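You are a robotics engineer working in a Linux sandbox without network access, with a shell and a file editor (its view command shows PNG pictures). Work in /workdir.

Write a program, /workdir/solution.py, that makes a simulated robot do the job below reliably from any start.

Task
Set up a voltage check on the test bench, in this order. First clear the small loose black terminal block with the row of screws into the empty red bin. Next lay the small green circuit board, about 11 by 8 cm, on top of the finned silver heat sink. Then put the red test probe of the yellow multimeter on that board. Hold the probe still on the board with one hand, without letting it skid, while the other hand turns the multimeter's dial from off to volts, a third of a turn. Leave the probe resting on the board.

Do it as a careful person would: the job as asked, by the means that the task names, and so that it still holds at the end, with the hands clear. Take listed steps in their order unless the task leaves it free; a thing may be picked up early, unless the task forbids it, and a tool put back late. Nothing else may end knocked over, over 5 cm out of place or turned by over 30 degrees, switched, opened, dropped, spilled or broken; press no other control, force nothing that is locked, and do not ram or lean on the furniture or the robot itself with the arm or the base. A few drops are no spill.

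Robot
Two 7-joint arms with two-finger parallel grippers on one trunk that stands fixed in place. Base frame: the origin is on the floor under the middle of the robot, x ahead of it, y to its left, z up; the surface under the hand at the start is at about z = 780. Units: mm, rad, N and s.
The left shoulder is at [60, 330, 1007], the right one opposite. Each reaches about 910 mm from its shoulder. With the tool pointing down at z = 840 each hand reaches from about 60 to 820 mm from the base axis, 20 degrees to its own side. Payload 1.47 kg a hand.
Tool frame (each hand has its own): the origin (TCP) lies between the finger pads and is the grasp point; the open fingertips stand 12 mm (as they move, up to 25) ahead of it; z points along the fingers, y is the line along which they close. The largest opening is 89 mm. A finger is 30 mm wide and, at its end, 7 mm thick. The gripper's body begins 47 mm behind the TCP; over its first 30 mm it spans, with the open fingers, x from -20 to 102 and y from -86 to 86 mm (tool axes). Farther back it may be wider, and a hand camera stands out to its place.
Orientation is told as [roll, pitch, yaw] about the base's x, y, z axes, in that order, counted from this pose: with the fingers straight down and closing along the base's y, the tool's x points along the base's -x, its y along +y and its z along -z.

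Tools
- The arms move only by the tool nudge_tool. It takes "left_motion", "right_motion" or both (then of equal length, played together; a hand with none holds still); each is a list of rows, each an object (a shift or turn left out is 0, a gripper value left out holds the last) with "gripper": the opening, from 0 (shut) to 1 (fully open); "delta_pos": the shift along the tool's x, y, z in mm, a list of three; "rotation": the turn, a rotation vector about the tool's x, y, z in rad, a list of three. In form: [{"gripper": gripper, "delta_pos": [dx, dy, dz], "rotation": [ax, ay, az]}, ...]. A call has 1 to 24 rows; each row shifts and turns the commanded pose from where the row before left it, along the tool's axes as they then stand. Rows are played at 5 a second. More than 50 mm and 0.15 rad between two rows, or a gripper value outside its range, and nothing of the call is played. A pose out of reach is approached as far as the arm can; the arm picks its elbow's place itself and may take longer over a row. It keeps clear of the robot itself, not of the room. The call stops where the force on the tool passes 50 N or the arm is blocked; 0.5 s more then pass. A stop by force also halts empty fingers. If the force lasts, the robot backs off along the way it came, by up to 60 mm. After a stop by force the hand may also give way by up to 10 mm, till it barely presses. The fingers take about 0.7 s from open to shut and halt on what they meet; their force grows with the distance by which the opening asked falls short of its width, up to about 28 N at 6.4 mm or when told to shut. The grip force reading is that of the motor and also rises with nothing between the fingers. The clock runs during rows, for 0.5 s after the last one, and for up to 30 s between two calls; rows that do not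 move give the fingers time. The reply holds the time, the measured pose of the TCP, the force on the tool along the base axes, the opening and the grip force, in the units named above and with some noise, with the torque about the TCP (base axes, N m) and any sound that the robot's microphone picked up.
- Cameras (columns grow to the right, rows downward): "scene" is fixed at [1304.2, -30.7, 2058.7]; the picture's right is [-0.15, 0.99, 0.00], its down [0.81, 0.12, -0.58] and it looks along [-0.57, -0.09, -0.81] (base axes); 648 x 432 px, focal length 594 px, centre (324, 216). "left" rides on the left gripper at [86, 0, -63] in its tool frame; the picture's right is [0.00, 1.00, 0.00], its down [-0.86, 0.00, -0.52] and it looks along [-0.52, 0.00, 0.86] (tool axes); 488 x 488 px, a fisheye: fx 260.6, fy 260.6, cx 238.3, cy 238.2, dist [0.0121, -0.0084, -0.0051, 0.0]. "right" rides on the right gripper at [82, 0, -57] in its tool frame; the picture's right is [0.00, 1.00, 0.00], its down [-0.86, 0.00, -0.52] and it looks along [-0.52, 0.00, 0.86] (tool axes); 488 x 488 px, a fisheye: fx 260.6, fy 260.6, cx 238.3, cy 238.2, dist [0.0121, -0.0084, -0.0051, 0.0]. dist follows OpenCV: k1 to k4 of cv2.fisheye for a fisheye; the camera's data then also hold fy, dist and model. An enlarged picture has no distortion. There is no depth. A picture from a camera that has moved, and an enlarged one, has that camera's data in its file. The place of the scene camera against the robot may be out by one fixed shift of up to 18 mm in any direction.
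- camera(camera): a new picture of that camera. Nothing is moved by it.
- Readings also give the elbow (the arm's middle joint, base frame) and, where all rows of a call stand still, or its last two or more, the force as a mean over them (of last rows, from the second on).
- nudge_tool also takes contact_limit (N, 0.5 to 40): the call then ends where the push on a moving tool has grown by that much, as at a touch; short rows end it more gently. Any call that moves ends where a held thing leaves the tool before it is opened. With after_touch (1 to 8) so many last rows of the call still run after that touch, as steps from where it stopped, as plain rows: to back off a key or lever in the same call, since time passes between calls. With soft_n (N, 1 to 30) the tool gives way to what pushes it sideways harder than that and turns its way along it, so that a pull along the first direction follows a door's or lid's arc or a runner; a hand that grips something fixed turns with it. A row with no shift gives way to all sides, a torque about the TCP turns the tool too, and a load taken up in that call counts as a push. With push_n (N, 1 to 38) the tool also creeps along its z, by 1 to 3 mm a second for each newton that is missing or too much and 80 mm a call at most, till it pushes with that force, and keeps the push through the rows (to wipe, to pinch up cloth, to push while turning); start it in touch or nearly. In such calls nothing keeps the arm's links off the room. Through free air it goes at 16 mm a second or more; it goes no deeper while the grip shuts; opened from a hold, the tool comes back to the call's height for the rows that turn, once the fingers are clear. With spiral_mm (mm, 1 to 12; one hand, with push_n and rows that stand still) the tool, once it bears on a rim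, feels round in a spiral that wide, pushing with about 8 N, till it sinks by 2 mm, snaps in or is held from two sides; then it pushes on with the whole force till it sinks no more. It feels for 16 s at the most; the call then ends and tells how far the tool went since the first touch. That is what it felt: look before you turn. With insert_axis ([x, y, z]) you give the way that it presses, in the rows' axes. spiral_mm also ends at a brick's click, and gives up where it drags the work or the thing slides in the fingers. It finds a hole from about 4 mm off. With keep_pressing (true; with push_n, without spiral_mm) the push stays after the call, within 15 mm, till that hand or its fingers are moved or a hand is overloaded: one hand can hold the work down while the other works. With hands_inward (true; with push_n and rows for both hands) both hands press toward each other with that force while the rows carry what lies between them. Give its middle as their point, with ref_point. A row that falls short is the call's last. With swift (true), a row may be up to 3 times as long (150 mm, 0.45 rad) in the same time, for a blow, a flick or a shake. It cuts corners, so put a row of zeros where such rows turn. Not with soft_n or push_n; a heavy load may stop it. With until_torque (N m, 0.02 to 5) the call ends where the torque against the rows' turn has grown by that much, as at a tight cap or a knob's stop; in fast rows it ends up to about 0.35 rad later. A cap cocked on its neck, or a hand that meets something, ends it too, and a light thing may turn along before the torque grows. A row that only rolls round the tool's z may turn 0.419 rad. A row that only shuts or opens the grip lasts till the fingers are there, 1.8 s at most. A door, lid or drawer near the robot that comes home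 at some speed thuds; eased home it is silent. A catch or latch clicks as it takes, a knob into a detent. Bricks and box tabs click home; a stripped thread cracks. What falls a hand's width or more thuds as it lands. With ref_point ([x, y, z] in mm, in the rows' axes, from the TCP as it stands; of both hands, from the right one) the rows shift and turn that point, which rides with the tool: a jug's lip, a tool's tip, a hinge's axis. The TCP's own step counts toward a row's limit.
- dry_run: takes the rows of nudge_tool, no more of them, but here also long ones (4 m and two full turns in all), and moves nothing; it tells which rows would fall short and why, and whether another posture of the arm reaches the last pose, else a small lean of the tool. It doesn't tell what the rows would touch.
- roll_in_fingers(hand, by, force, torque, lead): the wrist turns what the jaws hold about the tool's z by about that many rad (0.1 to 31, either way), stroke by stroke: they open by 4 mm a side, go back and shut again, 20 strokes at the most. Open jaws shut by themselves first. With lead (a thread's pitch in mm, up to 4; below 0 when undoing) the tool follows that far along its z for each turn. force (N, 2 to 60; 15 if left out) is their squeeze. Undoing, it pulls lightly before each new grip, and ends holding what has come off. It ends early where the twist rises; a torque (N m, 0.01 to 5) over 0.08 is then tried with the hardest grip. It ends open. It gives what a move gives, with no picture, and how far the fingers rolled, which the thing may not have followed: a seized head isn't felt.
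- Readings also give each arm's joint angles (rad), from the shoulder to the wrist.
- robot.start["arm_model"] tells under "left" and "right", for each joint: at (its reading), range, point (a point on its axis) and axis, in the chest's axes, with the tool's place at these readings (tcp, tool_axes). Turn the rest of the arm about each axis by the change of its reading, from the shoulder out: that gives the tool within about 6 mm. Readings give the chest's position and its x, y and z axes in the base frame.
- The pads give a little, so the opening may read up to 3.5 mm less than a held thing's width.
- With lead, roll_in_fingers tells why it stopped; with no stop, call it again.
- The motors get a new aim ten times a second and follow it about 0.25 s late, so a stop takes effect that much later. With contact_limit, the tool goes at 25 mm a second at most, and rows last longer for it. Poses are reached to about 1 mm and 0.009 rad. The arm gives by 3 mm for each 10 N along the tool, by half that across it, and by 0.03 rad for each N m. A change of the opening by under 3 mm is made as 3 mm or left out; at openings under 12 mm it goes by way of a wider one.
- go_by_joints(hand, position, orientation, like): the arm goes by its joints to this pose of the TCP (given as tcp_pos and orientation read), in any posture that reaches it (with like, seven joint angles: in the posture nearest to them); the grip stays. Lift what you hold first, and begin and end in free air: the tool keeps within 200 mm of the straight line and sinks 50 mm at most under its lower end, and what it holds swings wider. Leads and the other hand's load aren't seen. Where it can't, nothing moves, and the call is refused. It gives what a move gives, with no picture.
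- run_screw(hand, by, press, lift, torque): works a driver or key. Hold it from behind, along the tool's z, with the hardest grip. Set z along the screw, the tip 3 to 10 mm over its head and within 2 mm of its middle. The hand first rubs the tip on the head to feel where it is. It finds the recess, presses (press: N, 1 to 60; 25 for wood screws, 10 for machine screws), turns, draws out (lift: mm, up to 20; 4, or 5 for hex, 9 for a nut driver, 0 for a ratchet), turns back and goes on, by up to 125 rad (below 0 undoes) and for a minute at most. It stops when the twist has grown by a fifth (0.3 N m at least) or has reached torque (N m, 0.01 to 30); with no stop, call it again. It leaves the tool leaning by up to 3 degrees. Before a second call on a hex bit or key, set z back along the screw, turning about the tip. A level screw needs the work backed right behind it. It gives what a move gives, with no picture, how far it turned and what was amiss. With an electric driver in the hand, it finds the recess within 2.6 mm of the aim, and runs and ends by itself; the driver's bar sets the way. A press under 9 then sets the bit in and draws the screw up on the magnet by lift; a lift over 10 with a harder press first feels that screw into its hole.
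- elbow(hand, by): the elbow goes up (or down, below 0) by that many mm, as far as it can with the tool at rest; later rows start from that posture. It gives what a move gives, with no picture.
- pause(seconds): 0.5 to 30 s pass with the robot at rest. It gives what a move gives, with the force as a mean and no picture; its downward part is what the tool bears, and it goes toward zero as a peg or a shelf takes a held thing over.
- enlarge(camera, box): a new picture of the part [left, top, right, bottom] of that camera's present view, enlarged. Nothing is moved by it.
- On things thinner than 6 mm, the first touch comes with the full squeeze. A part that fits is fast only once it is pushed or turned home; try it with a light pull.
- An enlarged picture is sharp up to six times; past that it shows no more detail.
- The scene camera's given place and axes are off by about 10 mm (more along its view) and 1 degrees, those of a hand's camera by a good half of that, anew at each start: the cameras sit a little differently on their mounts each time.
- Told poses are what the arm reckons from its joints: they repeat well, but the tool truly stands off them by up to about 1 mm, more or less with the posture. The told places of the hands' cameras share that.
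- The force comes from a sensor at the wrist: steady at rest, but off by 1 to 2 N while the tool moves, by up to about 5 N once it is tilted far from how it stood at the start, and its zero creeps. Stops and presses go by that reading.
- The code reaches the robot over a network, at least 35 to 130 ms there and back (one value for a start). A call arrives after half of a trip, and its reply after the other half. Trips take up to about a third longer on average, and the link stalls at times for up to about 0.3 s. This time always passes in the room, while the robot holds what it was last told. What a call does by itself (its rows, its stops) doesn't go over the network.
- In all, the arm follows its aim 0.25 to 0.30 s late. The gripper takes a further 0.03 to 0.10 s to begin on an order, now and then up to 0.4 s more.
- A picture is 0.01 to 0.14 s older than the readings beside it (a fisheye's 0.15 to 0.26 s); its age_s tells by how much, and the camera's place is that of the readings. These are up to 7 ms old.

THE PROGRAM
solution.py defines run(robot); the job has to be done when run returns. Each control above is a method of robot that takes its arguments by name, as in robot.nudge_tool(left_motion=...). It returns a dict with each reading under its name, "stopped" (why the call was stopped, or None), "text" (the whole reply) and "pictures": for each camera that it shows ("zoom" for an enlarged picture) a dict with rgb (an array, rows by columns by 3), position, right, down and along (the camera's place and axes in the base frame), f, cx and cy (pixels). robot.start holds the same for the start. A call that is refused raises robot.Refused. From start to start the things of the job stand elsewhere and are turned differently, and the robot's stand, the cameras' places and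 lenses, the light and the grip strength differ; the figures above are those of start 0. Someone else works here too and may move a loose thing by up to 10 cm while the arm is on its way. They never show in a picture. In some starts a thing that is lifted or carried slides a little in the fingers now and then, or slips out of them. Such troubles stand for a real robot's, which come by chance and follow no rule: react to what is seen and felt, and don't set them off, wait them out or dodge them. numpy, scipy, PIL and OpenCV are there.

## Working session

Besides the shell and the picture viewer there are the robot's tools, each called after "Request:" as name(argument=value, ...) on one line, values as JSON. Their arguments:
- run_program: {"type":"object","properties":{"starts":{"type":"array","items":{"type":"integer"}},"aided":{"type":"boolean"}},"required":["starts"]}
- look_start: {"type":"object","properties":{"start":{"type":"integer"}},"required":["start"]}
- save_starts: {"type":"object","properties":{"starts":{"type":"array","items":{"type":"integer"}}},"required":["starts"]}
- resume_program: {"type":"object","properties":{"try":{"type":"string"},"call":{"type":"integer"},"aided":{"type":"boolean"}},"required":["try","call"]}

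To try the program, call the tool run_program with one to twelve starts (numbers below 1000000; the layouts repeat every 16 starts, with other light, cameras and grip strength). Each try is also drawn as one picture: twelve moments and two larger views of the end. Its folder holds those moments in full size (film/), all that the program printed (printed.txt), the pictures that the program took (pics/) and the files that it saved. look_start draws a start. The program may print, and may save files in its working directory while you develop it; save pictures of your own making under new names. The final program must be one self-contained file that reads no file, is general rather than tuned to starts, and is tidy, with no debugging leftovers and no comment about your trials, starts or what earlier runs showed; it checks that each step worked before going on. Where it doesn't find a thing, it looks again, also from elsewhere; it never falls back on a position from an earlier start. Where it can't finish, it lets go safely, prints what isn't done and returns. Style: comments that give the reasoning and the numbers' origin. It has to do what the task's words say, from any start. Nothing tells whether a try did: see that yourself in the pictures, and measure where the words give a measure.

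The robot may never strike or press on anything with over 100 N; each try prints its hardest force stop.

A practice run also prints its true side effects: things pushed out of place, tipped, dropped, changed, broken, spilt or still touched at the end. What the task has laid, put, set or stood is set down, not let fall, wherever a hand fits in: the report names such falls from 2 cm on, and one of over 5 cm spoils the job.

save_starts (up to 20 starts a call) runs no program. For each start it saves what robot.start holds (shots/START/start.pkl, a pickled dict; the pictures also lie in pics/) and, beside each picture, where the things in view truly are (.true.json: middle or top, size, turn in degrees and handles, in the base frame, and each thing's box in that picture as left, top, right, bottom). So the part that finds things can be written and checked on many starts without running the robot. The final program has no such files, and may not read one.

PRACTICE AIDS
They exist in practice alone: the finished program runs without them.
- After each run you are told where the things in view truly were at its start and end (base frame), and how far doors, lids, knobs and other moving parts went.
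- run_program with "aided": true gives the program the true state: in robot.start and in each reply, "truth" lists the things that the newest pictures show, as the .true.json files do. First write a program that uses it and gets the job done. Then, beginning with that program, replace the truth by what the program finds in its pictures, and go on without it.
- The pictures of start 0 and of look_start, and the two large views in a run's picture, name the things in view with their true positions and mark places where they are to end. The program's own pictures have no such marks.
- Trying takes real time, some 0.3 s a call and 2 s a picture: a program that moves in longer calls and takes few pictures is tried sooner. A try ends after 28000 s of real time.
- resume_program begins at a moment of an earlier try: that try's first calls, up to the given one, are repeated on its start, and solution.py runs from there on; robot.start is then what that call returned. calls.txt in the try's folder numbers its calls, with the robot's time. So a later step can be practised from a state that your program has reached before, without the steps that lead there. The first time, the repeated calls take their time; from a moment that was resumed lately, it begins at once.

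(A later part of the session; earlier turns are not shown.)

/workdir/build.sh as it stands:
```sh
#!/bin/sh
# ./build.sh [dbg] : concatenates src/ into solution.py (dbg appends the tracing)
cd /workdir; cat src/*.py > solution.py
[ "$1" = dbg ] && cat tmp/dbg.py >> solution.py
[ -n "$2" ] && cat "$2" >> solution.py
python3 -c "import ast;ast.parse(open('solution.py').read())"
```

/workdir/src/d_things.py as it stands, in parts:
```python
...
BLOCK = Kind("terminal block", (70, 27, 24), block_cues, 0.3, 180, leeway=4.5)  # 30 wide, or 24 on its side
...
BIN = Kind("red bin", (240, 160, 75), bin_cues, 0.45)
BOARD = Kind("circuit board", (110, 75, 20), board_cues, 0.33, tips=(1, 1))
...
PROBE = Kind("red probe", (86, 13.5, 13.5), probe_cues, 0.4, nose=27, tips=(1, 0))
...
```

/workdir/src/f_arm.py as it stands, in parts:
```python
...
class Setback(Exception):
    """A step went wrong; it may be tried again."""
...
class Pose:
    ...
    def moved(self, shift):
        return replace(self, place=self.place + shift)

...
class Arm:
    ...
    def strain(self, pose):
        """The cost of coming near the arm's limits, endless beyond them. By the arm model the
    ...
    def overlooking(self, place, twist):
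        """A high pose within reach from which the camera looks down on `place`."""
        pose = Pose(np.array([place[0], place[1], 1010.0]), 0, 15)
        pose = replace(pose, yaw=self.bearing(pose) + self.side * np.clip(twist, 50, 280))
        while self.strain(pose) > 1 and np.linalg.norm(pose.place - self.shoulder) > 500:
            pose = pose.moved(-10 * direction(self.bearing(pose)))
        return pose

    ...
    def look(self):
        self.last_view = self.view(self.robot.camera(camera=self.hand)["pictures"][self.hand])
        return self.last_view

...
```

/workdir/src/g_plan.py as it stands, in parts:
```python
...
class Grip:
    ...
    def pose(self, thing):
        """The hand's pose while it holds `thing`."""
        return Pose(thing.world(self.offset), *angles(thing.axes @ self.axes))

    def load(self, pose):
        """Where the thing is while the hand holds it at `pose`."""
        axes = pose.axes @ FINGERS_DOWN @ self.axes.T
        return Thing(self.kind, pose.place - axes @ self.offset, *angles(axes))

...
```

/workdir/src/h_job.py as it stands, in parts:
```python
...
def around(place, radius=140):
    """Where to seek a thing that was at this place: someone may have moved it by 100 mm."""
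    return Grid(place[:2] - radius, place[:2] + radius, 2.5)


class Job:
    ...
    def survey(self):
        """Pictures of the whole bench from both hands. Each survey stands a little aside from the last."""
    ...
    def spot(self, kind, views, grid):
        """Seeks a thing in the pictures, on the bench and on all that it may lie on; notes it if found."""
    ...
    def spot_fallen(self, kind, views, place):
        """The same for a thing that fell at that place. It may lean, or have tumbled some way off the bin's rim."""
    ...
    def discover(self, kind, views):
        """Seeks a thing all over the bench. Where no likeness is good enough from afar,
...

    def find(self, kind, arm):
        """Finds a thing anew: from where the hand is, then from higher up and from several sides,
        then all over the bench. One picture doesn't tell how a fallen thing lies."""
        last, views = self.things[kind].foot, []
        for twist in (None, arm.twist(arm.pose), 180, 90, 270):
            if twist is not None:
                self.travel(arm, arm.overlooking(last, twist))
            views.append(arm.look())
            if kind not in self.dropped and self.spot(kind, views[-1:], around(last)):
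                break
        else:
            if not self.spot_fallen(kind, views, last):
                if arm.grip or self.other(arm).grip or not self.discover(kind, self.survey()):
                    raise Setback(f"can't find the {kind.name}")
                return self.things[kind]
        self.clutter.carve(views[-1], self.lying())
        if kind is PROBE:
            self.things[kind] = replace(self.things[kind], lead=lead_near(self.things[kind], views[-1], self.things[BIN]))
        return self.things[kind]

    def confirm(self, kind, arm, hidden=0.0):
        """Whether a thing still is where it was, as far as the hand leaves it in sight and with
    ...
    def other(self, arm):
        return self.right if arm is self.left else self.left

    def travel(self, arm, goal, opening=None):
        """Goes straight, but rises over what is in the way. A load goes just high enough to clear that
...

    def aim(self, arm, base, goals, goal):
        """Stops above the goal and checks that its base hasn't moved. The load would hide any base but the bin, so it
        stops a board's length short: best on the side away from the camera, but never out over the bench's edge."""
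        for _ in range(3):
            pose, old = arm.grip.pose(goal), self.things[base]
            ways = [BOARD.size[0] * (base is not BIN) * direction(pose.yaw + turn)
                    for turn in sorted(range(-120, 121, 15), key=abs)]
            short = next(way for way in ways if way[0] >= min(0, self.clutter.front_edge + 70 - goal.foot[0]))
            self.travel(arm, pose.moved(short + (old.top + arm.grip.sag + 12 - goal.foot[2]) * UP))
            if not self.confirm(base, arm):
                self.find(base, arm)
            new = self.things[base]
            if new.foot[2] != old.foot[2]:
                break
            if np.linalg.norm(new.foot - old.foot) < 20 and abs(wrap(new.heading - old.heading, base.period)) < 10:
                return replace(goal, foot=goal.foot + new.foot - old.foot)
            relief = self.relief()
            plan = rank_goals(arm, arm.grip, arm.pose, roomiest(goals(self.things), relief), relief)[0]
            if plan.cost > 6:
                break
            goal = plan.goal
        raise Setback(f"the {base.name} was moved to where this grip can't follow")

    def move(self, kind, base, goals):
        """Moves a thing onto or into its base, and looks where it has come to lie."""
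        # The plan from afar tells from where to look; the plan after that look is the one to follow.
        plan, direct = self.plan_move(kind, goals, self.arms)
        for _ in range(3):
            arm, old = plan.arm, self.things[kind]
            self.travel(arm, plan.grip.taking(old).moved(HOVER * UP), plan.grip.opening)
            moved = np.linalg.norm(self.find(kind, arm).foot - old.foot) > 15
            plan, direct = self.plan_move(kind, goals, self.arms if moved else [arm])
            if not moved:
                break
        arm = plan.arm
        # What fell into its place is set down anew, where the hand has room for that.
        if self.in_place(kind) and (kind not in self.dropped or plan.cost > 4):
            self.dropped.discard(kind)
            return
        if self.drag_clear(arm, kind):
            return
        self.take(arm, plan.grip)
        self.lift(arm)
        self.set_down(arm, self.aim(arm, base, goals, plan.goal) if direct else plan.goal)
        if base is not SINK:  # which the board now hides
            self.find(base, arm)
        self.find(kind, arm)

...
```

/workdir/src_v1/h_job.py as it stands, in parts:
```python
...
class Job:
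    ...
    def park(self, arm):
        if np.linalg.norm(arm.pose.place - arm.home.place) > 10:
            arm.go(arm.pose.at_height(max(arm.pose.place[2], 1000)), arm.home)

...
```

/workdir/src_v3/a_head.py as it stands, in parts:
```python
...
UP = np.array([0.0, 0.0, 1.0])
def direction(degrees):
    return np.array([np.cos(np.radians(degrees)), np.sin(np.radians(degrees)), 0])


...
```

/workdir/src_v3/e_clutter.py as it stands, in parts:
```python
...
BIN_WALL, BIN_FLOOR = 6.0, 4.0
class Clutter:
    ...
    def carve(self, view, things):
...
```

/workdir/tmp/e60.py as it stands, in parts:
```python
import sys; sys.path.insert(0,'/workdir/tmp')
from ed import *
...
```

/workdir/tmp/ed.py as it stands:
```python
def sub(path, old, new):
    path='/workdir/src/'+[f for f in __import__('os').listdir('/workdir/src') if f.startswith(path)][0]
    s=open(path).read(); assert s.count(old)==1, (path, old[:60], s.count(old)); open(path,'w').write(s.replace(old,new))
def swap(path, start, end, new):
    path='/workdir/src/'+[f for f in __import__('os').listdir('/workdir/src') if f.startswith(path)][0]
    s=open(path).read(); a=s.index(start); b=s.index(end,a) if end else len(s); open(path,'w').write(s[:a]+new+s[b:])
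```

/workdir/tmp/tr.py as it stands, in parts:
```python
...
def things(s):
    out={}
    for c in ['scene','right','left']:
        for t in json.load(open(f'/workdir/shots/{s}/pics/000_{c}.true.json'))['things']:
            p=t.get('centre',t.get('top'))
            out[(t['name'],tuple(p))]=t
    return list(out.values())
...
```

```bash
cd /workdir && cat > tmp/e61.py <<'EOF'
import sys; sys.path.insert(0,'/workdir/tmp')
from ed import *
swap('h','''    def aim(self''','''            if not self.confirm(base, arm):''','''    def vantage(self, arm, goal):
        """From where the camera sees the goal's base past the load: the bin from right above, the others from
        a board's length off. The board is best held back from the camera, the slim probe to one side."""
        above = arm.grip.pose(goal).moved((arm.grip.sag + 12) * UP)
        if goal.kind == BLOCK:
            return above.moved((BIN.size[2] - BIN_FLOOR) * UP)

        def stop(turn):
            return above.moved(BOARD.size[0] * direction(above.yaw + turn))

        def cost(turn):
            if arm.grip.load(stop(turn)).foot[0] < min(goal.foot[0], self.clutter.front_edge + 70) - 1:
                return np.inf  # it could fall to the floor there
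            detour = np.linalg.norm(stop(turn).place - arm.pose.place)
            return abs(abs(turn) - 90 * (goal.kind is PROBE)) / 30 + arm.strain(stop(turn)) + detour / 300

        return stop(min(range(-120, 121, 15), key=cost))

    def aim(self, arm, base, goals, goal):
        """Stops near the goal and checks its base; returns the goal as it is by then."""
        for _ in range(3):
            old = self.things[base]
            self.travel(arm, self.vantage(arm, goal))
''')
swap('h','''    def find(self''','''        self.clutter.carve(views[-1]''','''    def find(self, kind, arm):
        """Finds a thing anew: from where the hand is, then from higher up and from several sides,
        then all over the bench. One picture doesn't tell how a fallen thing lies."""
        self.things[kind] = replace(self.things[kind], match=0)
        last, views = self.things[kind].foot, []
        for twist in (None, arm.twist(arm.pose), 180, 90, 270):
            if twist is not None:
                self.travel(arm, arm.overlooking(last, twist))
            views.append(arm.look())
            if kind not in self.dropped and self.spot(kind, views[-1:], around(last)):
                break
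            if arm.grip and twist is not None:
                raise Setback(f"can't see the {kind.name} past the {arm.grip.kind.name}")
        else:
            if not self.spot_fallen(kind, views, last):
                if self.other(arm).grip or not self.discover(kind, self.survey()):
                    raise Setback(f"can't find the {kind.name}")
                return self.things[kind]
''')
sub('h','''        # The plan from afar tells''','''        if not self.things[base].match:
            self.left.park()
            self.find(base, self.right)
        # The plan from afar tells''')
EOF
python3 tmp/e61.py && ./build.sh dbg && python3 -c "import solution"; sed -n '/def vantage/,/def in_place/p' src/h_job.py
```

```text
    def vantage(self, arm, goal):
        """From where the camera sees the goal's base past the load: the bin from right above, the others from
        a board's length off. The board is best held back from the camera, the slim probe to one side."""
        above = arm.grip.pose(goal).moved((arm.grip.sag + 12) * UP)
        if goal.kind == BLOCK:
            return above.moved((BIN.size[2] - BIN_FLOOR) * UP)

        def stop(turn):
            return above.moved(BOARD.size[0] * direction(above.yaw + turn))

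        def cost(turn):
            if arm.grip.load(stop(turn)).foot[0] < min(goal.foot[0], self.clutter.front_edge + 70) - 1:
                return np.inf  # it could fall to the floor there
            detour = np.linalg.norm(stop(turn).place - arm.pose.place)
            return abs(abs(turn) - 90 * (goal.kind is PROBE)) / 30 + arm.strain(stop(turn)) + detour / 300

        return stop(min(range(-120, 121, 15), key=cost))

    def aim(self, arm, base, goals, goal):
        """Stops near the goal and checks its base; returns the goal as it is by then."""
        for _ in range(3):
            old = self.things[base]
            self.travel(arm, self.vantage(arm, goal))
            if not self.confirm(base, arm):
                self.find(base, arm)
            new = self.things[base]
            if new.foot[2] != old.foot[2]:
                break
            if np.linalg.norm(new.foot - old.foot) < 20 and abs(wrap(new.heading - old.heading, base.period)) < 10:
                return replace(goal, foot=goal.foot + new.foot - old.foot)
            relief = self.relief()
            plan = rank_goals(arm, arm.grip, arm.pose, roomiest(goals(self.things), relief), relief)[0]
            if plan.cost > 6:
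                break
            goal = plan.goal
        raise Setback(f"the {base.name} was moved to where this grip can't follow")

    def move(self, kind, base, goals):
        """Moves a thing onto or into its base, and looks where it has come to lie."""
        if not self.things[base].match:
            self.left.park()
            self.find(base, self.right)
        # The plan from afar tells from where to look; the plan after that look is the one to follow.
        plan, direct = self.plan_move(kind, goals, self.arms)
        for _ in range(3):
            arm, old = plan.arm, self.things[kind]
            self.travel(arm, plan.grip.taking(old).moved(HOVER * UP), plan.grip.opening)
            moved = np.linalg.norm(self.find(kind, arm).foot - old.foot) > 15
            plan, direct = self.plan_move(kind, goals, self.arms if moved else [arm])
            if not moved:
                break
        arm = plan.arm
        # What fell into its place is set down anew, where the hand has room for that.
        if self.in_place(kind) and (kind not in self.dropped or plan.cost > 4):
            self.dropped.discard(kind)
            return
        if self.drag_clear(arm, kind):
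            return
        self.take(arm, plan.grip)
        self.lift(arm)
        self.set_down(arm, self.aim(arm, base, goals, plan.goal) if direct else plan.goal)
        if base is not SINK:  # which the board now hides
            self.find(base, arm)
        self.find(kind, arm)

    def in_place(self, kind):
```

Request:
run_program(starts=[176,184,188,179,183,166,169,170,171,173,174,175], aided=true)

```text
start 176: the program ran to its end; ended at 205 s after 116 calls; force stops 0; side effects: none; picture: runs/026_start176/film.png
truly, at the start (base frame, mm): terminal block middle [778.0, -232.0, 792.0], turned 146.0 degrees; red reject bin top [507.0, -589.0, 784.0], turned 97.0 degrees; control board middle [620.0, -260.0, 790.0], turned 0.0 degrees; heat sink middle [504.0, -211.0, 798.0], turned -2.0 degrees; test probe middle [408.0, -184.0, 787.0], turned 103.0 degrees; multimeter dial middle [463.0, 220.0, 833.0], turned to 0.0 degrees (shut 0.0, open 240.0); load bank handwheel middle [540.0, 83.0, 828.0], turned to 0.0 degrees (shut 0.0, open 180.0); multimeter middle [478.0, 224.0, 800.0], turned -78.0 degrees; bench breaker lever middle [650.0, 246.0, 877.0], turned to 60.0 degrees (shut 0.0, open 60.0); test probe middle [514.0, -76.0, 787.0], turned -85.0 degrees
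truly, at the end (base frame, mm): terminal block middle [509.0, -593.0, 796.0], turned 97.0 degrees; red reject bin top [507.0, -589.0, 784.0], turned 97.0 degrees; control board middle [506.0, -213.0, 826.0], turned 88.0 degrees; heat sink middle [504.0, -211.0, 798.0], turned -2.0 degrees; test probe middle [523.0, -214.0, 843.0], turned -52.0 degrees; multimeter dial middle [465.0, 221.0, 833.0], turned to 117.7 degrees (shut 0.0, open 240.0); parts bin middle [507.0, -589.0, 817.0], turned 97.0 degrees; bench breaker lever middle [650.0, 246.0, 877.0], turned to 60.0 degrees (shut 0.0, open 60.0); multimeter middle [479.0, 223.0, 800.0], turned -79.0 degrees; load bank handwheel middle [540.0, 83.0, 828.0], turned to 0.0 degrees (shut 0.0, open 180.0); bit case middle [680.0, 505.0, 794.0], turned -85.0 degrees; probe lead middle [366.0, 118.0, 693.0]
truly, parts that move: multimeter dial turns from 0 (shut) to 240 (open) degrees: 0 at the start, 0 to 117.8 on the way, 117.7 at the end; load bank handwheel turns from 0 (shut) to 180 (open) degrees: 0 at the start, 0 to 0 on the way, 0 at the end; bench breaker lever turns from 0 (shut) to 60 (open) degrees: 60 at the start, 60 to 60 on the way, 60 at the end; circuit breaker lever turns from 0 (shut) to 50 (open) degrees: -0 at the start, -0 to -0 on the way, -0 at the end
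Done.
t=205 calls=116 pics=32 cpu=34

start 184: the program ran to its end; ended at 518 s after 290 calls; force stops 0; side effects: none; picture: runs/026_start184/film.png
truly, at the start (base frame, mm): terminal block middle [770.0, -223.0, 792.0], turned -177.0 degrees; red reject bin top [534.0, -514.0, 784.0], turned -82.0 degrees; control board middle [620.0, -210.0, 790.0], turned 0.0 degrees; heat sink middle [419.0, -185.0, 798.0], turned -43.0 degrees; test probe middle [635.0, 176.0, 787.0], turned 94.0 degrees; multimeter dial middle [463.0, 270.0, 833.0], turned to 0.0 degrees (shut 0.0, open 240.0); load bank handwheel middle [540.0, 133.0, 828.0], turned to 0.0 degrees (shut 0.0, open 180.0); multimeter middle [478.0, 274.0, 800.0], turned -78.0 degrees; test probe middle [514.0, -26.0, 787.0], turned -85.0 degrees; bench breaker lever middle [650.0, 296.0, 877.0], turned to 60.0 degrees (shut 0.0, open 60.0); probe lead middle [400.0, 156.0, 705.0]
truly, at the end (base frame, mm): terminal block middle [534.0, -517.0, 796.0], turned 98.0 degrees; red reject bin top [534.0, -514.0, 784.0], turned -82.0 degrees; control board middle [418.0, -186.0, 826.0], turned 47.0 degrees; heat sink middle [419.0, -185.0, 798.0], turned -43.0 degrees; test probe middle [421.0, -187.0, 843.0], turned -71.0 degrees; multimeter dial middle [463.0, 269.0, 833.0], turned to 119.3 degrees (shut 0.0, open 240.0); bench breaker lever middle [650.0, 296.0, 877.0], turned to 60.0 degrees (shut 0.0, open 60.0); parts bin middle [534.0, -514.0, 817.0], turned -82.0 degrees; multimeter middle [478.0, 272.0, 800.0], turned -79.0 degrees; load bank handwheel middle [540.0, 133.0, 828.0], turned to 0.0 degrees (shut 0.0, open 180.0); bit case middle [680.0, 555.0, 794.0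], turned -85.0 degrees; probe lead middle [365.0, 167.0, 692.0]
truly, parts that move: multimeter dial turns from 0 (shut) to 240 (open) degrees: 0 at the start, 0 to 119.3 on the way, 119.3 at the end; load bank handwheel turns from 0 (shut) to 180 (open) degrees: 0 at the start, 0 to 0 on the way, 0 at the end; bench breaker lever turns from 0 (shut) to 60 (open) degrees: 60 at the start, 60 to 60 on the way, 60 at the end; meter box range dial turns from 0 (shut) to 240 (open) degrees: 0 at the start, 0 to 0 on the way, 0 at the end; meter box power switch turns from 0 (shut) to 60 (open) degrees: 60 at the start, 60 to 60 on the way, 60 at the end
Setback: the red probe isn't seen where it was
Setback: the fingers didn't get the red probe as planned
Setback: the red probe isn't seen where it was
Setback: the red probe isn't seen where it was
Setback: the red probe isn't seen where it was
Setback: the red probe isn't seen where it was
Setback: the red probe doesn't come to rest at the height it should
Setback: something slipped from the right hand
Done.
t=518 calls=290 pics=85 cpu=94

start 188: the program ran to its end; ended at 212 s after 116 calls; force stops 0; side effects: none; picture: runs/026_start188/film.png
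truly, at the start (base frame, mm): terminal block middle [692.0, -430.0, 792.0], turned -53.0 degrees; red reject bin top [502.0, -580.0, 784.0], turned 30.0 degrees; control board middle [620.0, -260.0, 790.0], turned 0.0 degrees; heat sink middle [445.0, -230.0, 798.0], turned -57.0 degrees; test probe middle [506.0, 32.0, 788.0], turned 12.0 degrees; multimeter dial middle [463.0, 220.0, 833.0], turned to 0.0 degrees (shut 0.0, open 240.0); load bank handwheel middle [540.0, 83.0, 828.0], turned to 0.0 degrees (shut 0.0, open 180.0); multimeter middle [478.0, 224.0, 800.0], turned -78.0 degrees; parts bin middle [502.0, -580.0, 817.0], turned 30.0 degrees; test probe middle [515.0, -76.0, 787.0], turned -85.0 degrees; bench breaker lever middle [650.0, 246.0, 877.0], turned to 60.0 degrees (shut 0.0, open 60.0)
truly, at the end (base frame, mm): terminal block middle [507.0, -579.0, 796.0], turned 0.0 degrees; red reject bin top [502.0, -580.0, 784.0], turned 30.0 degrees; control board middle [446.0, -232.0, 826.0], turned 33.0 degrees; heat sink middle [445.0, -230.0, 798.0], turned -57.0 degrees; test probe middle [448.0, -239.0, 843.0], turned -58.0 degrees; multimeter dial middle [463.0, 220.0, 833.0], turned to 119.2 degrees (shut 0.0, open 240.0); parts bin middle [502.0, -580.0, 817.0], turned 30.0 degrees; multimeter middle [477.0, 223.0, 800.0], turned -78.0 degrees; load bank handwheel middle [540.0, 83.0, 828.0], turned to 0.0 degrees (shut 0.0, open 180.0); bit case middle [680.0, 505.0, 794.0], turned -85.0 degrees; probe lead middle [365.0, 108.0, 694.0]
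truly, parts that move: multimeter dial turns from 0 (shut) to 240 (open) degrees: 0 at the start, 0 to 119.3 on the way, 119.2 at the end; load bank handwheel turns from 0 (shut) to 180 (open) degrees: 0 at the start, 0 to 0 on the way, 0 at the end; bench breaker lever turns from 0 (shut) to 60 (open) degrees: 60 at the start, 60 to 60 on the way, 60 at the end; meter box range dial turns from 0 (shut) to 240 (open) degrees: 0 at the start, 0 to 0 on the way, 0 at the end; meter box power switch turns from 0 (shut) to 60 (open) degrees: 60 at the start, 60 to 60 on the way, 60 at the end
Done.
t=212 calls=116 pics=32 cpu=33

start 179: the program ran to its end; ended at 227 s after 117 calls; force stops 0; side effects: none; picture: runs/026_start179/film.png
truly, at the start (base frame, mm): terminal block middle [779.0, -365.0, 792.0], turned -11.0 degrees; red reject bin top [545.0, -496.0, 784.0], turned 70.0 degrees; control board middle [640.0, -217.0, 790.0], turned -2.0 degrees; heat sink middle [459.0, -196.0, 798.0], turned -105.0 degrees; test probe middle [686.0, 130.0, 787.0], turned 20.0 degrees; multimeter dial middle [463.0, 270.0, 833.0], turned to 0.0 degrees (shut 0.0, open 240.0); load bank handwheel middle [540.0, 133.0, 828.0], turned to 0.0 degrees (shut 0.0, open 180.0); test probe middle [514.0, -26.0, 787.0], turned -85.0 degrees; multimeter middle [478.0, 274.0, 800.0], turned -78.0 degrees; bench breaker lever middle [650.0, 296.0, 877.0], turned to 60.0 degrees (shut 0.0, open 60.0); probe lead middle [390.0, 159.0, 693.0]; probe lead middle [367.0, 169.0, 693.0]; scope probe middle [618.0, -106.0, 787.0], turned -82.0 degrees
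truly, at the end (base frame, mm): terminal block middle [549.0, -494.0, 796.0], turned 70.0 degrees; red reject bin top [545.0, -496.0, 784.0], turned 70.0 degrees; control board middle [459.0, -195.0, 826.0], turned -14.0 degrees; heat sink middle [459.0, -196.0, 798.0], turned -105.0 degrees; test probe middle [464.0, -204.0, 843.0], turned -64.0 degrees; multimeter dial middle [465.0, 270.0, 833.0], turned to 118.7 degrees (shut 0.0, open 240.0); bench breaker lever middle [650.0, 296.0, 877.0], turned to 60.0 degrees (shut 0.0, open 60.0); parts bin middle [545.0, -496.0, 817.0], turned 70.0 degrees; multimeter middle [480.0, 273.0, 800.0], turned -79.0 degrees; load bank handwheel middle [540.0, 133.0, 828.0], turned to 0.0 degrees (shut 0.0, open 180.0); probe lead middle [367.0, 168.0, 693.0]
truly, parts that move: multimeter dial turns from 0 (shut) to 240 (open) degrees: 0 at the start, 0 to 118.9 on the way, 118.7 at the end; load bank handwheel turns from 0 (shut) to 180 (open) degrees: 0 at the start, 0 to 0 on the way, 0 at the end; bench breaker lever turns from 0 (shut) to 60 (open) degrees: 60 at the start, 60 to 60 on the way, 60 at the end; meter box range dial turns from 0 (shut) to 240 (open) degrees: 0 at the start, 0 to 0 on the way, 0 at the end; meter box power switch turns from 0 (shut) to 60 (open) degrees: 60 at the start, 60 to 60 on the way, 60 at the end
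Done.
t=227 calls=117 pics=32 cpu=34

start 183: the program ran to its end; ended at 267 s after 152 calls; force stops 0; side effects: none; picture: runs/026_start183/film.png
truly, at the start (base frame, mm): terminal block middle [572.0, -349.0, 792.0], turned 3.0 degrees; red reject bin top [456.0, -554.0, 784.0], turned 43.0 degrees; control board middle [620.0, -260.0, 790.0], turned 0.0 degrees; heat sink middle [439.0, -221.0, 798.0], turned 159.0 degrees; test probe middle [711.0, 79.0, 787.0], turned 34.0 degrees; multimeter dial middle [463.0, 220.0, 833.0], turned to 0.0 degrees (shut 0.0, open 240.0); test probe middle [514.0, -76.0, 787.0], turned -85.0 degrees; load bank handwheel middle [540.0, 83.0, 828.0], turned to 0.0 degrees (shut 0.0, open 180.0); scope probe middle [618.0, -156.0, 787.0], turned -82.0 degrees; parts bin middle [456.0, -554.0, 817.0], turned 43.0 degrees; multimeter middle [478.0, 224.0, 800.0], turned -78.0 degrees
truly, at the end (base frame, mm): terminal block middle [459.0, -551.0, 796.0], turned 14.0 degrees; red reject bin top [456.0, -554.0, 784.0], turned 43.0 degrees; control board middle [441.0, -220.0, 826.0], turned 69.0 degrees; heat sink middle [439.0, -221.0, 798.0], turned 159.0 degrees; test probe middle [441.0, -225.0, 843.0], turned -55.0 degrees; multimeter dial middle [463.0, 222.0, 833.0], turned to 119.7 degrees (shut 0.0, open 240.0); parts bin middle [456.0, -554.0, 817.0], turned 43.0 degrees; multimeter middle [478.0, 225.0, 800.0], turned -79.0 degrees; load bank handwheel middle [540.0, 83.0, 828.0], turned to 0.0 degrees (shut 0.0, open 180.0); bit case middle [680.0, 505.0, 794.0], turned -85.0 degrees; probe lead middle [366.0, 118.0, 693.0]
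truly, parts that move: multimeter dial turns from 0 (shut) to 240 (open) degrees: 0 at the start, 0 to 119.7 on the way, 119.7 at the end; load bank handwheel turns from 0 (shut) to 180 (open) degrees: 0 at the start, 0 to 0 on the way, 0 at the end; bench breaker lever turns from 0 (shut) to 60 (open) degrees: 60 at the start, 60 to 60 on the way, 60 at the end
Setback: the terminal block isn't seen where it was
Setback: something slipped from the right hand
Done.
t=267 calls=152 pics=42 cpu=51

start 166: the program ran to its end; ended at 213 s after 113 calls; force stops 0; side effects: none; picture: runs/026_start166/film.png
truly, at the start (base frame, mm): terminal block middle [768.0, -433.0, 792.0], turned -123.0 degrees; red reject bin top [502.0, -472.0, 784.0], turned 133.0 degrees; control board middle [741.0, -173.0, 790.0], turned -178.0 degrees; heat sink middle [500.0, -147.0, 798.0], turned 0.0 degrees; test probe middle [394.0, -6.0, 787.0], turned -179.0 degrees; multimeter dial middle [463.0, 270.0, 833.0], turned to 0.0 degrees (shut 0.0, open 240.0); load bank handwheel middle [540.0, 133.0, 828.0], turned to 0.0 degrees (shut 0.0, open 180.0); parts bin middle [502.0, -472.0, 817.0], turned 133.0 degrees; test probe middle [514.0, -26.0, 787.0], turned -85.0 degrees; multimeter middle [478.0, 274.0, 800.0], turned -78.0 degrees
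truly, at the end (base frame, mm): terminal block middle [506.0, -474.0, 796.0], turned -137.0 degrees; red reject bin top [502.0, -472.0, 784.0], turned 133.0 degrees; control board middle [502.0, -148.0, 826.0], turned -90.0 degrees; heat sink middle [500.0, -147.0, 798.0], turned 0.0 degrees; test probe middle [503.0, -150.0, 843.0], turned -55.0 degrees; multimeter dial middle [464.0, 271.0, 833.0], turned to 119.8 degrees (shut 0.0, open 240.0); parts bin middle [502.0, -472.0, 817.0], turned 133.0 degrees; multimeter middle [479.0, 274.0, 800.0], turned -78.0 degrees; load bank handwheel middle [540.0, 133.0, 828.0], turned to 0.0 degrees (shut 0.0, open 180.0); bit case middle [680.0, 555.0, 794.0], turned -85.0 degrees; probe lead middle [368.0, 168.0, 693.0]
truly, parts that move: multimeter dial turns from 0 (shut) to 240 (open) degrees: 0 at the start, 0 to 119.9 on the way, 119.8 at the end; load bank handwheel turns from 0 (shut) to 180 (open) degrees: 0 at the start, 0 to 0 on the way, 0 at the end; bench breaker lever turns from 0 (shut) to 60 (open) degrees: 60 at the start, 60 to 60 on the way, 60 at the end; meter box range dial turns from 0 (shut) to 240 (open) degrees: 0 at the start, 0 to 0 on the way, 0 at the end
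Done.
t=213 calls=113 pics=32 cpu=33

start 169: the program ran to its end; ended at 208 s after 116 calls; force stops 0; side effects: none; picture: runs/026_start169/film.png
truly, at the start (base frame, mm): terminal block middle [637.0, -252.0, 792.0], turned -39.0 degrees; red reject bin top [581.0, -441.0, 784.0], turned 5.0 degrees; control board middle [670.0, -160.0, 790.0], turned 0.0 degrees; heat sink middle [441.0, -65.0, 798.0], turned -168.0 degrees; test probe middle [457.0, 23.0, 787.0], turned -3.0 degrees; multimeter dial middle [513.0, 320.0, 833.0], turned to 0.0 degrees (shut 0.0, open 240.0); load bank handwheel middle [590.0, 183.0, 828.0], turned to 0.0 degrees (shut 0.0, open 180.0); multimeter middle [528.0, 324.0, 800.0], turned -78.0 degrees; test probe middle [564.0, 24.0, 787.0], turned -85.0 degrees; probe lead middle [417.0, 219.0, 693.0]
truly, at the end (base frame, mm): terminal block middle [585.0, -442.0, 796.0], turned 4.0 degrees; red reject bin top [581.0, -441.0, 784.0], turned 5.0 degrees; control board middle [441.0, -65.0, 826.0], turned -78.0 degrees; heat sink middle [441.0, -65.0, 798.0], turned -168.0 degrees; test probe middle [440.0, -70.0, 843.0], turned -70.0 degrees; multimeter dial middle [512.0, 321.0, 833.0], turned to 119.5 degrees (shut 0.0, open 240.0); multimeter middle [526.0, 323.0, 800.0], turned -79.0 degrees; parts bin middle [581.0, -441.0, 817.0], turned 5.0 degrees; bench breaker lever middle [700.0, 346.0, 877.0], turned to 60.0 degrees (shut 0.0, open 60.0); load bank handwheel middle [590.0, 183.0, 828.0], turned to 0.0 degrees (shut 0.0, open 180.0); probe lead middle [419.0, 218.0, 692.0]; test probe middle [564.0, 24.0, 787.0], turned -85.0 degrees
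truly, parts that move: multimeter dial turns from 0 (shut) to 240 (open) degrees: 0 at the start, 0 to 119.7 on the way, 119.5 at the end; load bank handwheel turns from 0 (shut) to 180 (open) degrees: 0 at the start, 0 to 0 on the way, 0 at the end; bench breaker lever turns from 0 (shut) to 60 (open) degrees: 60 at the start, 60 to 60 on the way, 60 at the end; meter box power switch turns from 0 (shut) to 60 (open) degrees: 60 at the start, 60 to 60 on the way, 60 at the end; meter box range dial turns from 0 (shut) to 240 (open) degrees: 0 at the start, 0 to 0 on the way, 0 at the end
Done.
t=208 calls=116 pics=32 cpu=34

start 170: the program ran to its end; ended at 254 s after 142 calls; force stops 0; side effects: none; picture: runs/026_start170/film.png
truly, at the start (base frame, mm): terminal block middle [784.0, -172.0, 792.0], turned -7.0 degrees; red reject bin top [552.0, -396.0, 784.0], turned -85.0 degrees; control board middle [620.0, -210.0, 790.0], turned 0.0 degrees; heat sink middle [499.0, -165.0, 798.0], turned -176.0 degrees; test probe middle [402.0, -184.0, 787.0], turned -49.0 degrees; multimeter dial middle [463.0, 270.0, 833.0], turned to 0.0 degrees (shut 0.0, open 240.0); load bank handwheel middle [540.0, 133.0, 828.0], turned to 0.0 degrees (shut 0.0, open 180.0); test probe middle [514.0, -26.0, 787.0], turned -85.0 degrees; multimeter middle [478.0, 274.0, 800.0], turned -78.0 degrees
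truly, at the end (base frame, mm): terminal block middle [551.0, -401.0, 796.0], turned -85.0 degrees; red reject bin top [552.0, -396.0, 784.0], turned -85.0 degrees; control board middle [498.0, -166.0, 826.0], turned -86.0 degrees; heat sink middle [499.0, -165.0, 798.0], turned -176.0 degrees; test probe middle [499.0, -171.0, 843.0], turned -57.0 degrees; multimeter dial middle [462.0, 269.0, 833.0], turned to 119.5 degrees (shut 0.0, open 240.0); multimeter middle [477.0, 272.0, 800.0], turned -78.0 degrees; parts bin middle [552.0, -396.0, 817.0], turned -85.0 degrees; load bank handwheel middle [540.0, 133.0, 828.0], turned to 0.0 degrees (shut 0.0, open 180.0); bit case middle [680.0, 555.0, 794.0], turned -85.0 degrees; probe lead middle [367.0, 168.0, 693.0]
truly, parts that move: multimeter dial turns from 0 (shut) to 240 (open) degrees: 0 at the start, 0 to 119.6 on the way, 119.5 at the end; load bank handwheel turns from 0 (shut) to 180 (open) degrees: 0 at the start, 0 to 0 on the way, 0 at the end; bench breaker lever turns from 0 (shut) to 60 (open) degrees: 60 at the start, 60 to 60 on the way, 60 at the end
Setback: something slipped from the right hand
Done.
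t=254 calls=142 pics=39 cpu=41

start 171: the program ran to its end; ended at 203 s after 113 calls; force stops 0; side effects: none; picture: runs/026_start171/film.png
truly, at the start (base frame, mm): terminal block middle [821.0, -322.0, 792.0], turned -115.0 degrees; red reject bin top [636.0, -532.0, 784.0], turned -132.0 degrees; control board middle [641.0, -296.0, 790.0], turned -60.0 degrees; heat sink middle [449.0, -240.0, 798.0], turned 130.0 degrees; test probe middle [493.0, 58.0, 787.0], turned -44.0 degrees; multimeter dial middle [513.0, 270.0, 833.0], turned to 0.0 degrees (shut 0.0, open 240.0); load bank handwheel middle [590.0, 133.0, 828.0], turned to 0.0 degrees (shut 0.0, open 180.0); test probe middle [564.0, -26.0, 787.0], turned -85.0 degrees; multimeter middle [528.0, 274.0, 800.0], turned -78.0 degrees; probe lead middle [417.0, 169.0, 693.0]; scope probe middle [668.0, -106.0, 787.0], turned -82.0 degrees; bench breaker lever middle [700.0, 296.0, 877.0], turned to 60.0 degrees (shut 0.0, open 60.0)
truly, at the end (base frame, mm): terminal block middle [638.0, -528.0, 796.0], turned -41.0 degrees; red reject bin top [636.0, -532.0, 784.0], turned -132.0 degrees; control board middle [449.0, -241.0, 826.0], turned -141.0 degrees; heat sink middle [449.0, -240.0, 798.0], turned 130.0 degrees; test probe middle [445.0, -239.0, 843.0], turned -47.0 degrees; multimeter dial middle [513.0, 272.0, 833.0], turned to 118.8 degrees (shut 0.0, open 240.0); multimeter middle [528.0, 275.0, 800.0], turned -79.0 degrees; parts bin middle [636.0, -532.0, 817.0], turned -132.0 degrees; load bank handwheel middle [590.0, 133.0, 828.0], turned to 0.0 degrees (shut 0.0, open 180.0); probe lead middle [414.0, 167.0, 691.0]; bit case middle [730.0,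 555.0, 794.0], turned -85.0 degrees
truly, parts that move: multimeter dial turns from 0 (shut) to 240 (open) degrees: 0 at the start, 0 to 118.9 on the way, 118.8 at the end; load bank handwheel turns from 0 (shut) to 180 (open) degrees: 0 at the start, 0 to 0 on the way, 0 at the end; bench breaker lever turns from 0 (shut) to 60 (open) degrees: 60 at the start, 60 to 60 on the way, 60 at the end
Done.
t=203 calls=113 pics=32 cpu=32

start 173: the program ran to its end; ended at 203 s after 116 calls; force stops 0; side effects: none; picture: runs/026_start173/film.png
truly, at the start (base frame, mm): terminal block middle [788.0, -346.0, 792.0], turned -81.0 degrees; red reject bin top [480.0, -482.0, 784.0], turned 139.0 degrees; control board middle [637.0, -252.0, 790.0], turned -160.0 degrees; heat sink middle [426.0, -169.0, 798.0], turned 158.0 degrees; test probe middle [436.0, -35.0, 787.0], turned 91.0 degrees; multimeter dial middle [463.0, 270.0, 833.0], turned to 0.0 degrees (shut 0.0, open 240.0); load bank handwheel middle [540.0, 133.0, 828.0], turned to 0.0 degrees (shut 0.0, open 180.0); test probe middle [514.0, -26.0, 787.0], turned -85.0 degrees; multimeter middle [478.0, 274.0, 800.0], turned -78.0 degrees; parts bin middle [480.0, -482.0, 817.0], turned 139.0 degrees; scope probe middle [618.0, -106.0, 787.0], turned -82.0 degrees; probe lead middle [367.0, 169.0, 693.0]; bench breaker lever middle [650.0, 296.0, 877.0], turned to 60.0 degrees (shut 0.0, open 60.0); probe lead middle [352.0, 78.0, 638.0]; scope lead middle [803.0, 38.0, 919.0]
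truly, at the end (base frame, mm): terminal block middle [485.0, -485.0, 796.0], turned -132.0 degrees; red reject bin top [480.0, -482.0, 784.0], turned 139.0 degrees; control board middle [427.0, -171.0, 826.0], turned -112.0 degrees; heat sink middle [426.0, -169.0, 798.0], turned 158.0 degrees; test probe middle [429.0, -177.0, 843.0], turned -69.0 degrees; multimeter dial middle [462.0, 268.0, 833.0], turned to 119.9 degrees (shut 0.0, open 240.0); parts bin middle [480.0, -482.0, 817.0], turned 139.0 degrees; multimeter middle [477.0, 271.0, 800.0], turned -78.0 degrees; load bank handwheel middle [540.0, 133.0, 828.0], turned to 0.0 degrees (shut 0.0, open 180.0); bit case middle [680.0, 555.0, 794.0], turned -85.0 degrees; probe lead middle [367.0, 168.0, 693.0]
truly, parts that move: multimeter dial turns from 0 (shut) to 240 (open) degrees: 0 at the start, 0 to 120.1 on the way, 119.9 at the end; load bank handwheel turns from 0 (shut) to 180 (open) degrees: 0 at the start, 0 to 0 on the way, 0 at the end; bench breaker lever turns from 0 (shut) to 60 (open) degrees: 60 at the start, 60 to 60 on the way, 60 at the end
Done.
t=203 calls=116 pics=32 cpu=31

start 174: the program ran to its end; ended at 209 s after 115 calls; force stops 0; side effects: none; picture: runs/026_start174/film.png
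truly, at the start (base frame, mm): terminal block middle [487.0, -185.0, 792.0], turned 70.0 degrees; red reject bin top [479.0, -384.0, 784.0], turned 150.0 degrees; control board middle [632.0, -175.0, 790.0], turned 0.0 degrees; heat sink middle [392.0, -144.0, 798.0], turned 8.0 degrees; test probe middle [379.0, 17.0, 787.0], turned -121.0 degrees; multimeter dial middle [463.0, 320.0, 833.0], turned to 0.0 degrees (shut 0.0, open 240.0); load bank handwheel middle [540.0, 183.0, 828.0], turned to 0.0 degrees (shut 0.0, open 180.0); test probe middle [514.0, 24.0, 787.0], turned -85.0 degrees; multimeter middle [478.0, 324.0, 800.0], turned -78.0 degrees; parts bin middle [479.0, -384.0, 817.0], turned 150.0 degrees; bench breaker lever middle [650.0, 346.0, 877.0], turned to 60.0 degrees (shut 0.0, open 60.0); probe lead middle [367.0, 219.0, 693.0]
truly, at the end (base frame, mm): terminal block middle [475.0, -380.0, 796.0], turned 120.0 degrees; red reject bin top [479.0, -384.0, 784.0], turned 150.0 degrees; control board middle [392.0, -144.0, 826.0], turned -82.0 degrees; heat sink middle [392.0, -144.0, 798.0], turned 8.0 degrees; test probe middle [393.0, -146.0, 843.0], turned -75.0 degrees; multimeter dial middle [463.0, 319.0, 833.0], turned to 119.8 degrees (shut 0.0, open 240.0); multimeter middle [477.0, 322.0, 800.0], turned -79.0 degrees; bench breaker lever middle [650.0, 346.0, 877.0], turned to 60.0 degrees (shut 0.0, open 60.0); parts bin middle [479.0, -384.0, 817.0], turned 150.0 degrees; load bank handwheel middle [540.0, 183.0, 828.0], turned to 0.0 degrees (shut 0.0, open 180.0); probe lead middle [369.0, 218.0, 693.0]; test probe middle [514.0, 24.0, 787.0], turned -85.0 degrees
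truly, parts that move: multimeter dial turns from 0 (shut) to 240 (open) degrees: 0 at the start, 0 to 119.8 on the way, 119.8 at the end; load bank handwheel turns from 0 (shut) to 180 (open) degrees: 0 at the start, 0 to 0 on the way, 0 at the end; bench breaker lever turns from 0 (shut) to 60 (open) degrees: 60 at the start, 60 to 60 on the way, 60 at the end
Done.
t=209 calls=115 pics=32 cpu=33

start 175: the program ran to its end; ended at 204 s after 114 calls; force stops 0; side effects: none; picture: runs/026_start175/film.png
truly, at the start (base frame, mm): terminal block middle [806.0, -494.0, 792.0], turned -132.0 degrees; red reject bin top [508.0, -536.0, 784.0], turned 124.0 degrees; control board middle [684.0, -317.0, 790.0], turned -15.0 degrees; heat sink middle [470.0, -293.0, 798.0], turned -94.0 degrees; test probe middle [466.0, -167.0, 787.0], turned -64.0 degrees; multimeter dial middle [513.0, 221.0, 833.0], turned to 0.0 degrees (shut 0.0, open 240.0); load bank handwheel middle [590.0, 83.0, 828.0], turned to 0.0 degrees (shut 0.0, open 180.0); test probe middle [564.0, -76.0, 787.0], turned -85.0 degrees
truly, at the end (base frame, mm): terminal block middle [512.0, -541.0, 796.0], turned -145.0 degrees; red reject bin top [509.0, -536.0, 784.0], turned 124.0 degrees; control board middle [470.0, -293.0, 826.0], turned -4.0 degrees; heat sink middle [470.0, -293.0, 798.0], turned -94.0 degrees; test probe middle [470.0, -295.0, 843.0], turned -73.0 degrees; multimeter dial middle [512.0, 221.0, 833.0], turned to 120.9 degrees (shut 0.0, open 240.0); parts bin middle [509.0, -536.0, 817.0], turned 124.0 degrees; multimeter middle [527.0, 224.0, 800.0], turned -79.0 degrees; bench breaker lever middle [700.0, 246.0, 877.0], turned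 to 60.0 degrees (shut 0.0, open 60.0); load bank handwheel middle [590.0, 83.0, 828.0], turned to 0.0 degrees (shut 0.0, open 180.0); bit case middle [730.0, 505.0, 794.0], turned -85.0 degrees; probe lead middle [417.0, 118.0, 693.0]
truly, parts that move: multimeter dial turns from 0 (shut) to 240 (open) degrees: 0 at the start, 0 to 121 on the way, 120.9 at the end; load bank handwheel turns from 0 (shut) to 180 (open) degrees: 0 at the start, 0 to 0 on the way, 0 at the end; bench breaker lever turns from 0 (shut) to 60 (open) degrees: 60 at the start, 60 to 60 on the way, 60 at the end; meter box range dial turns from 0 (shut) to 240 (open) degrees: 0 at the start, 0 to 0 on the way, 0 at the end; meter box power switch turns from 0 (shut) to 60 (open) degrees: 60 at the start, 60 to 60 on the way, 60 at the end
Done.
t=204 calls=114 pics=32 cpu=32
```

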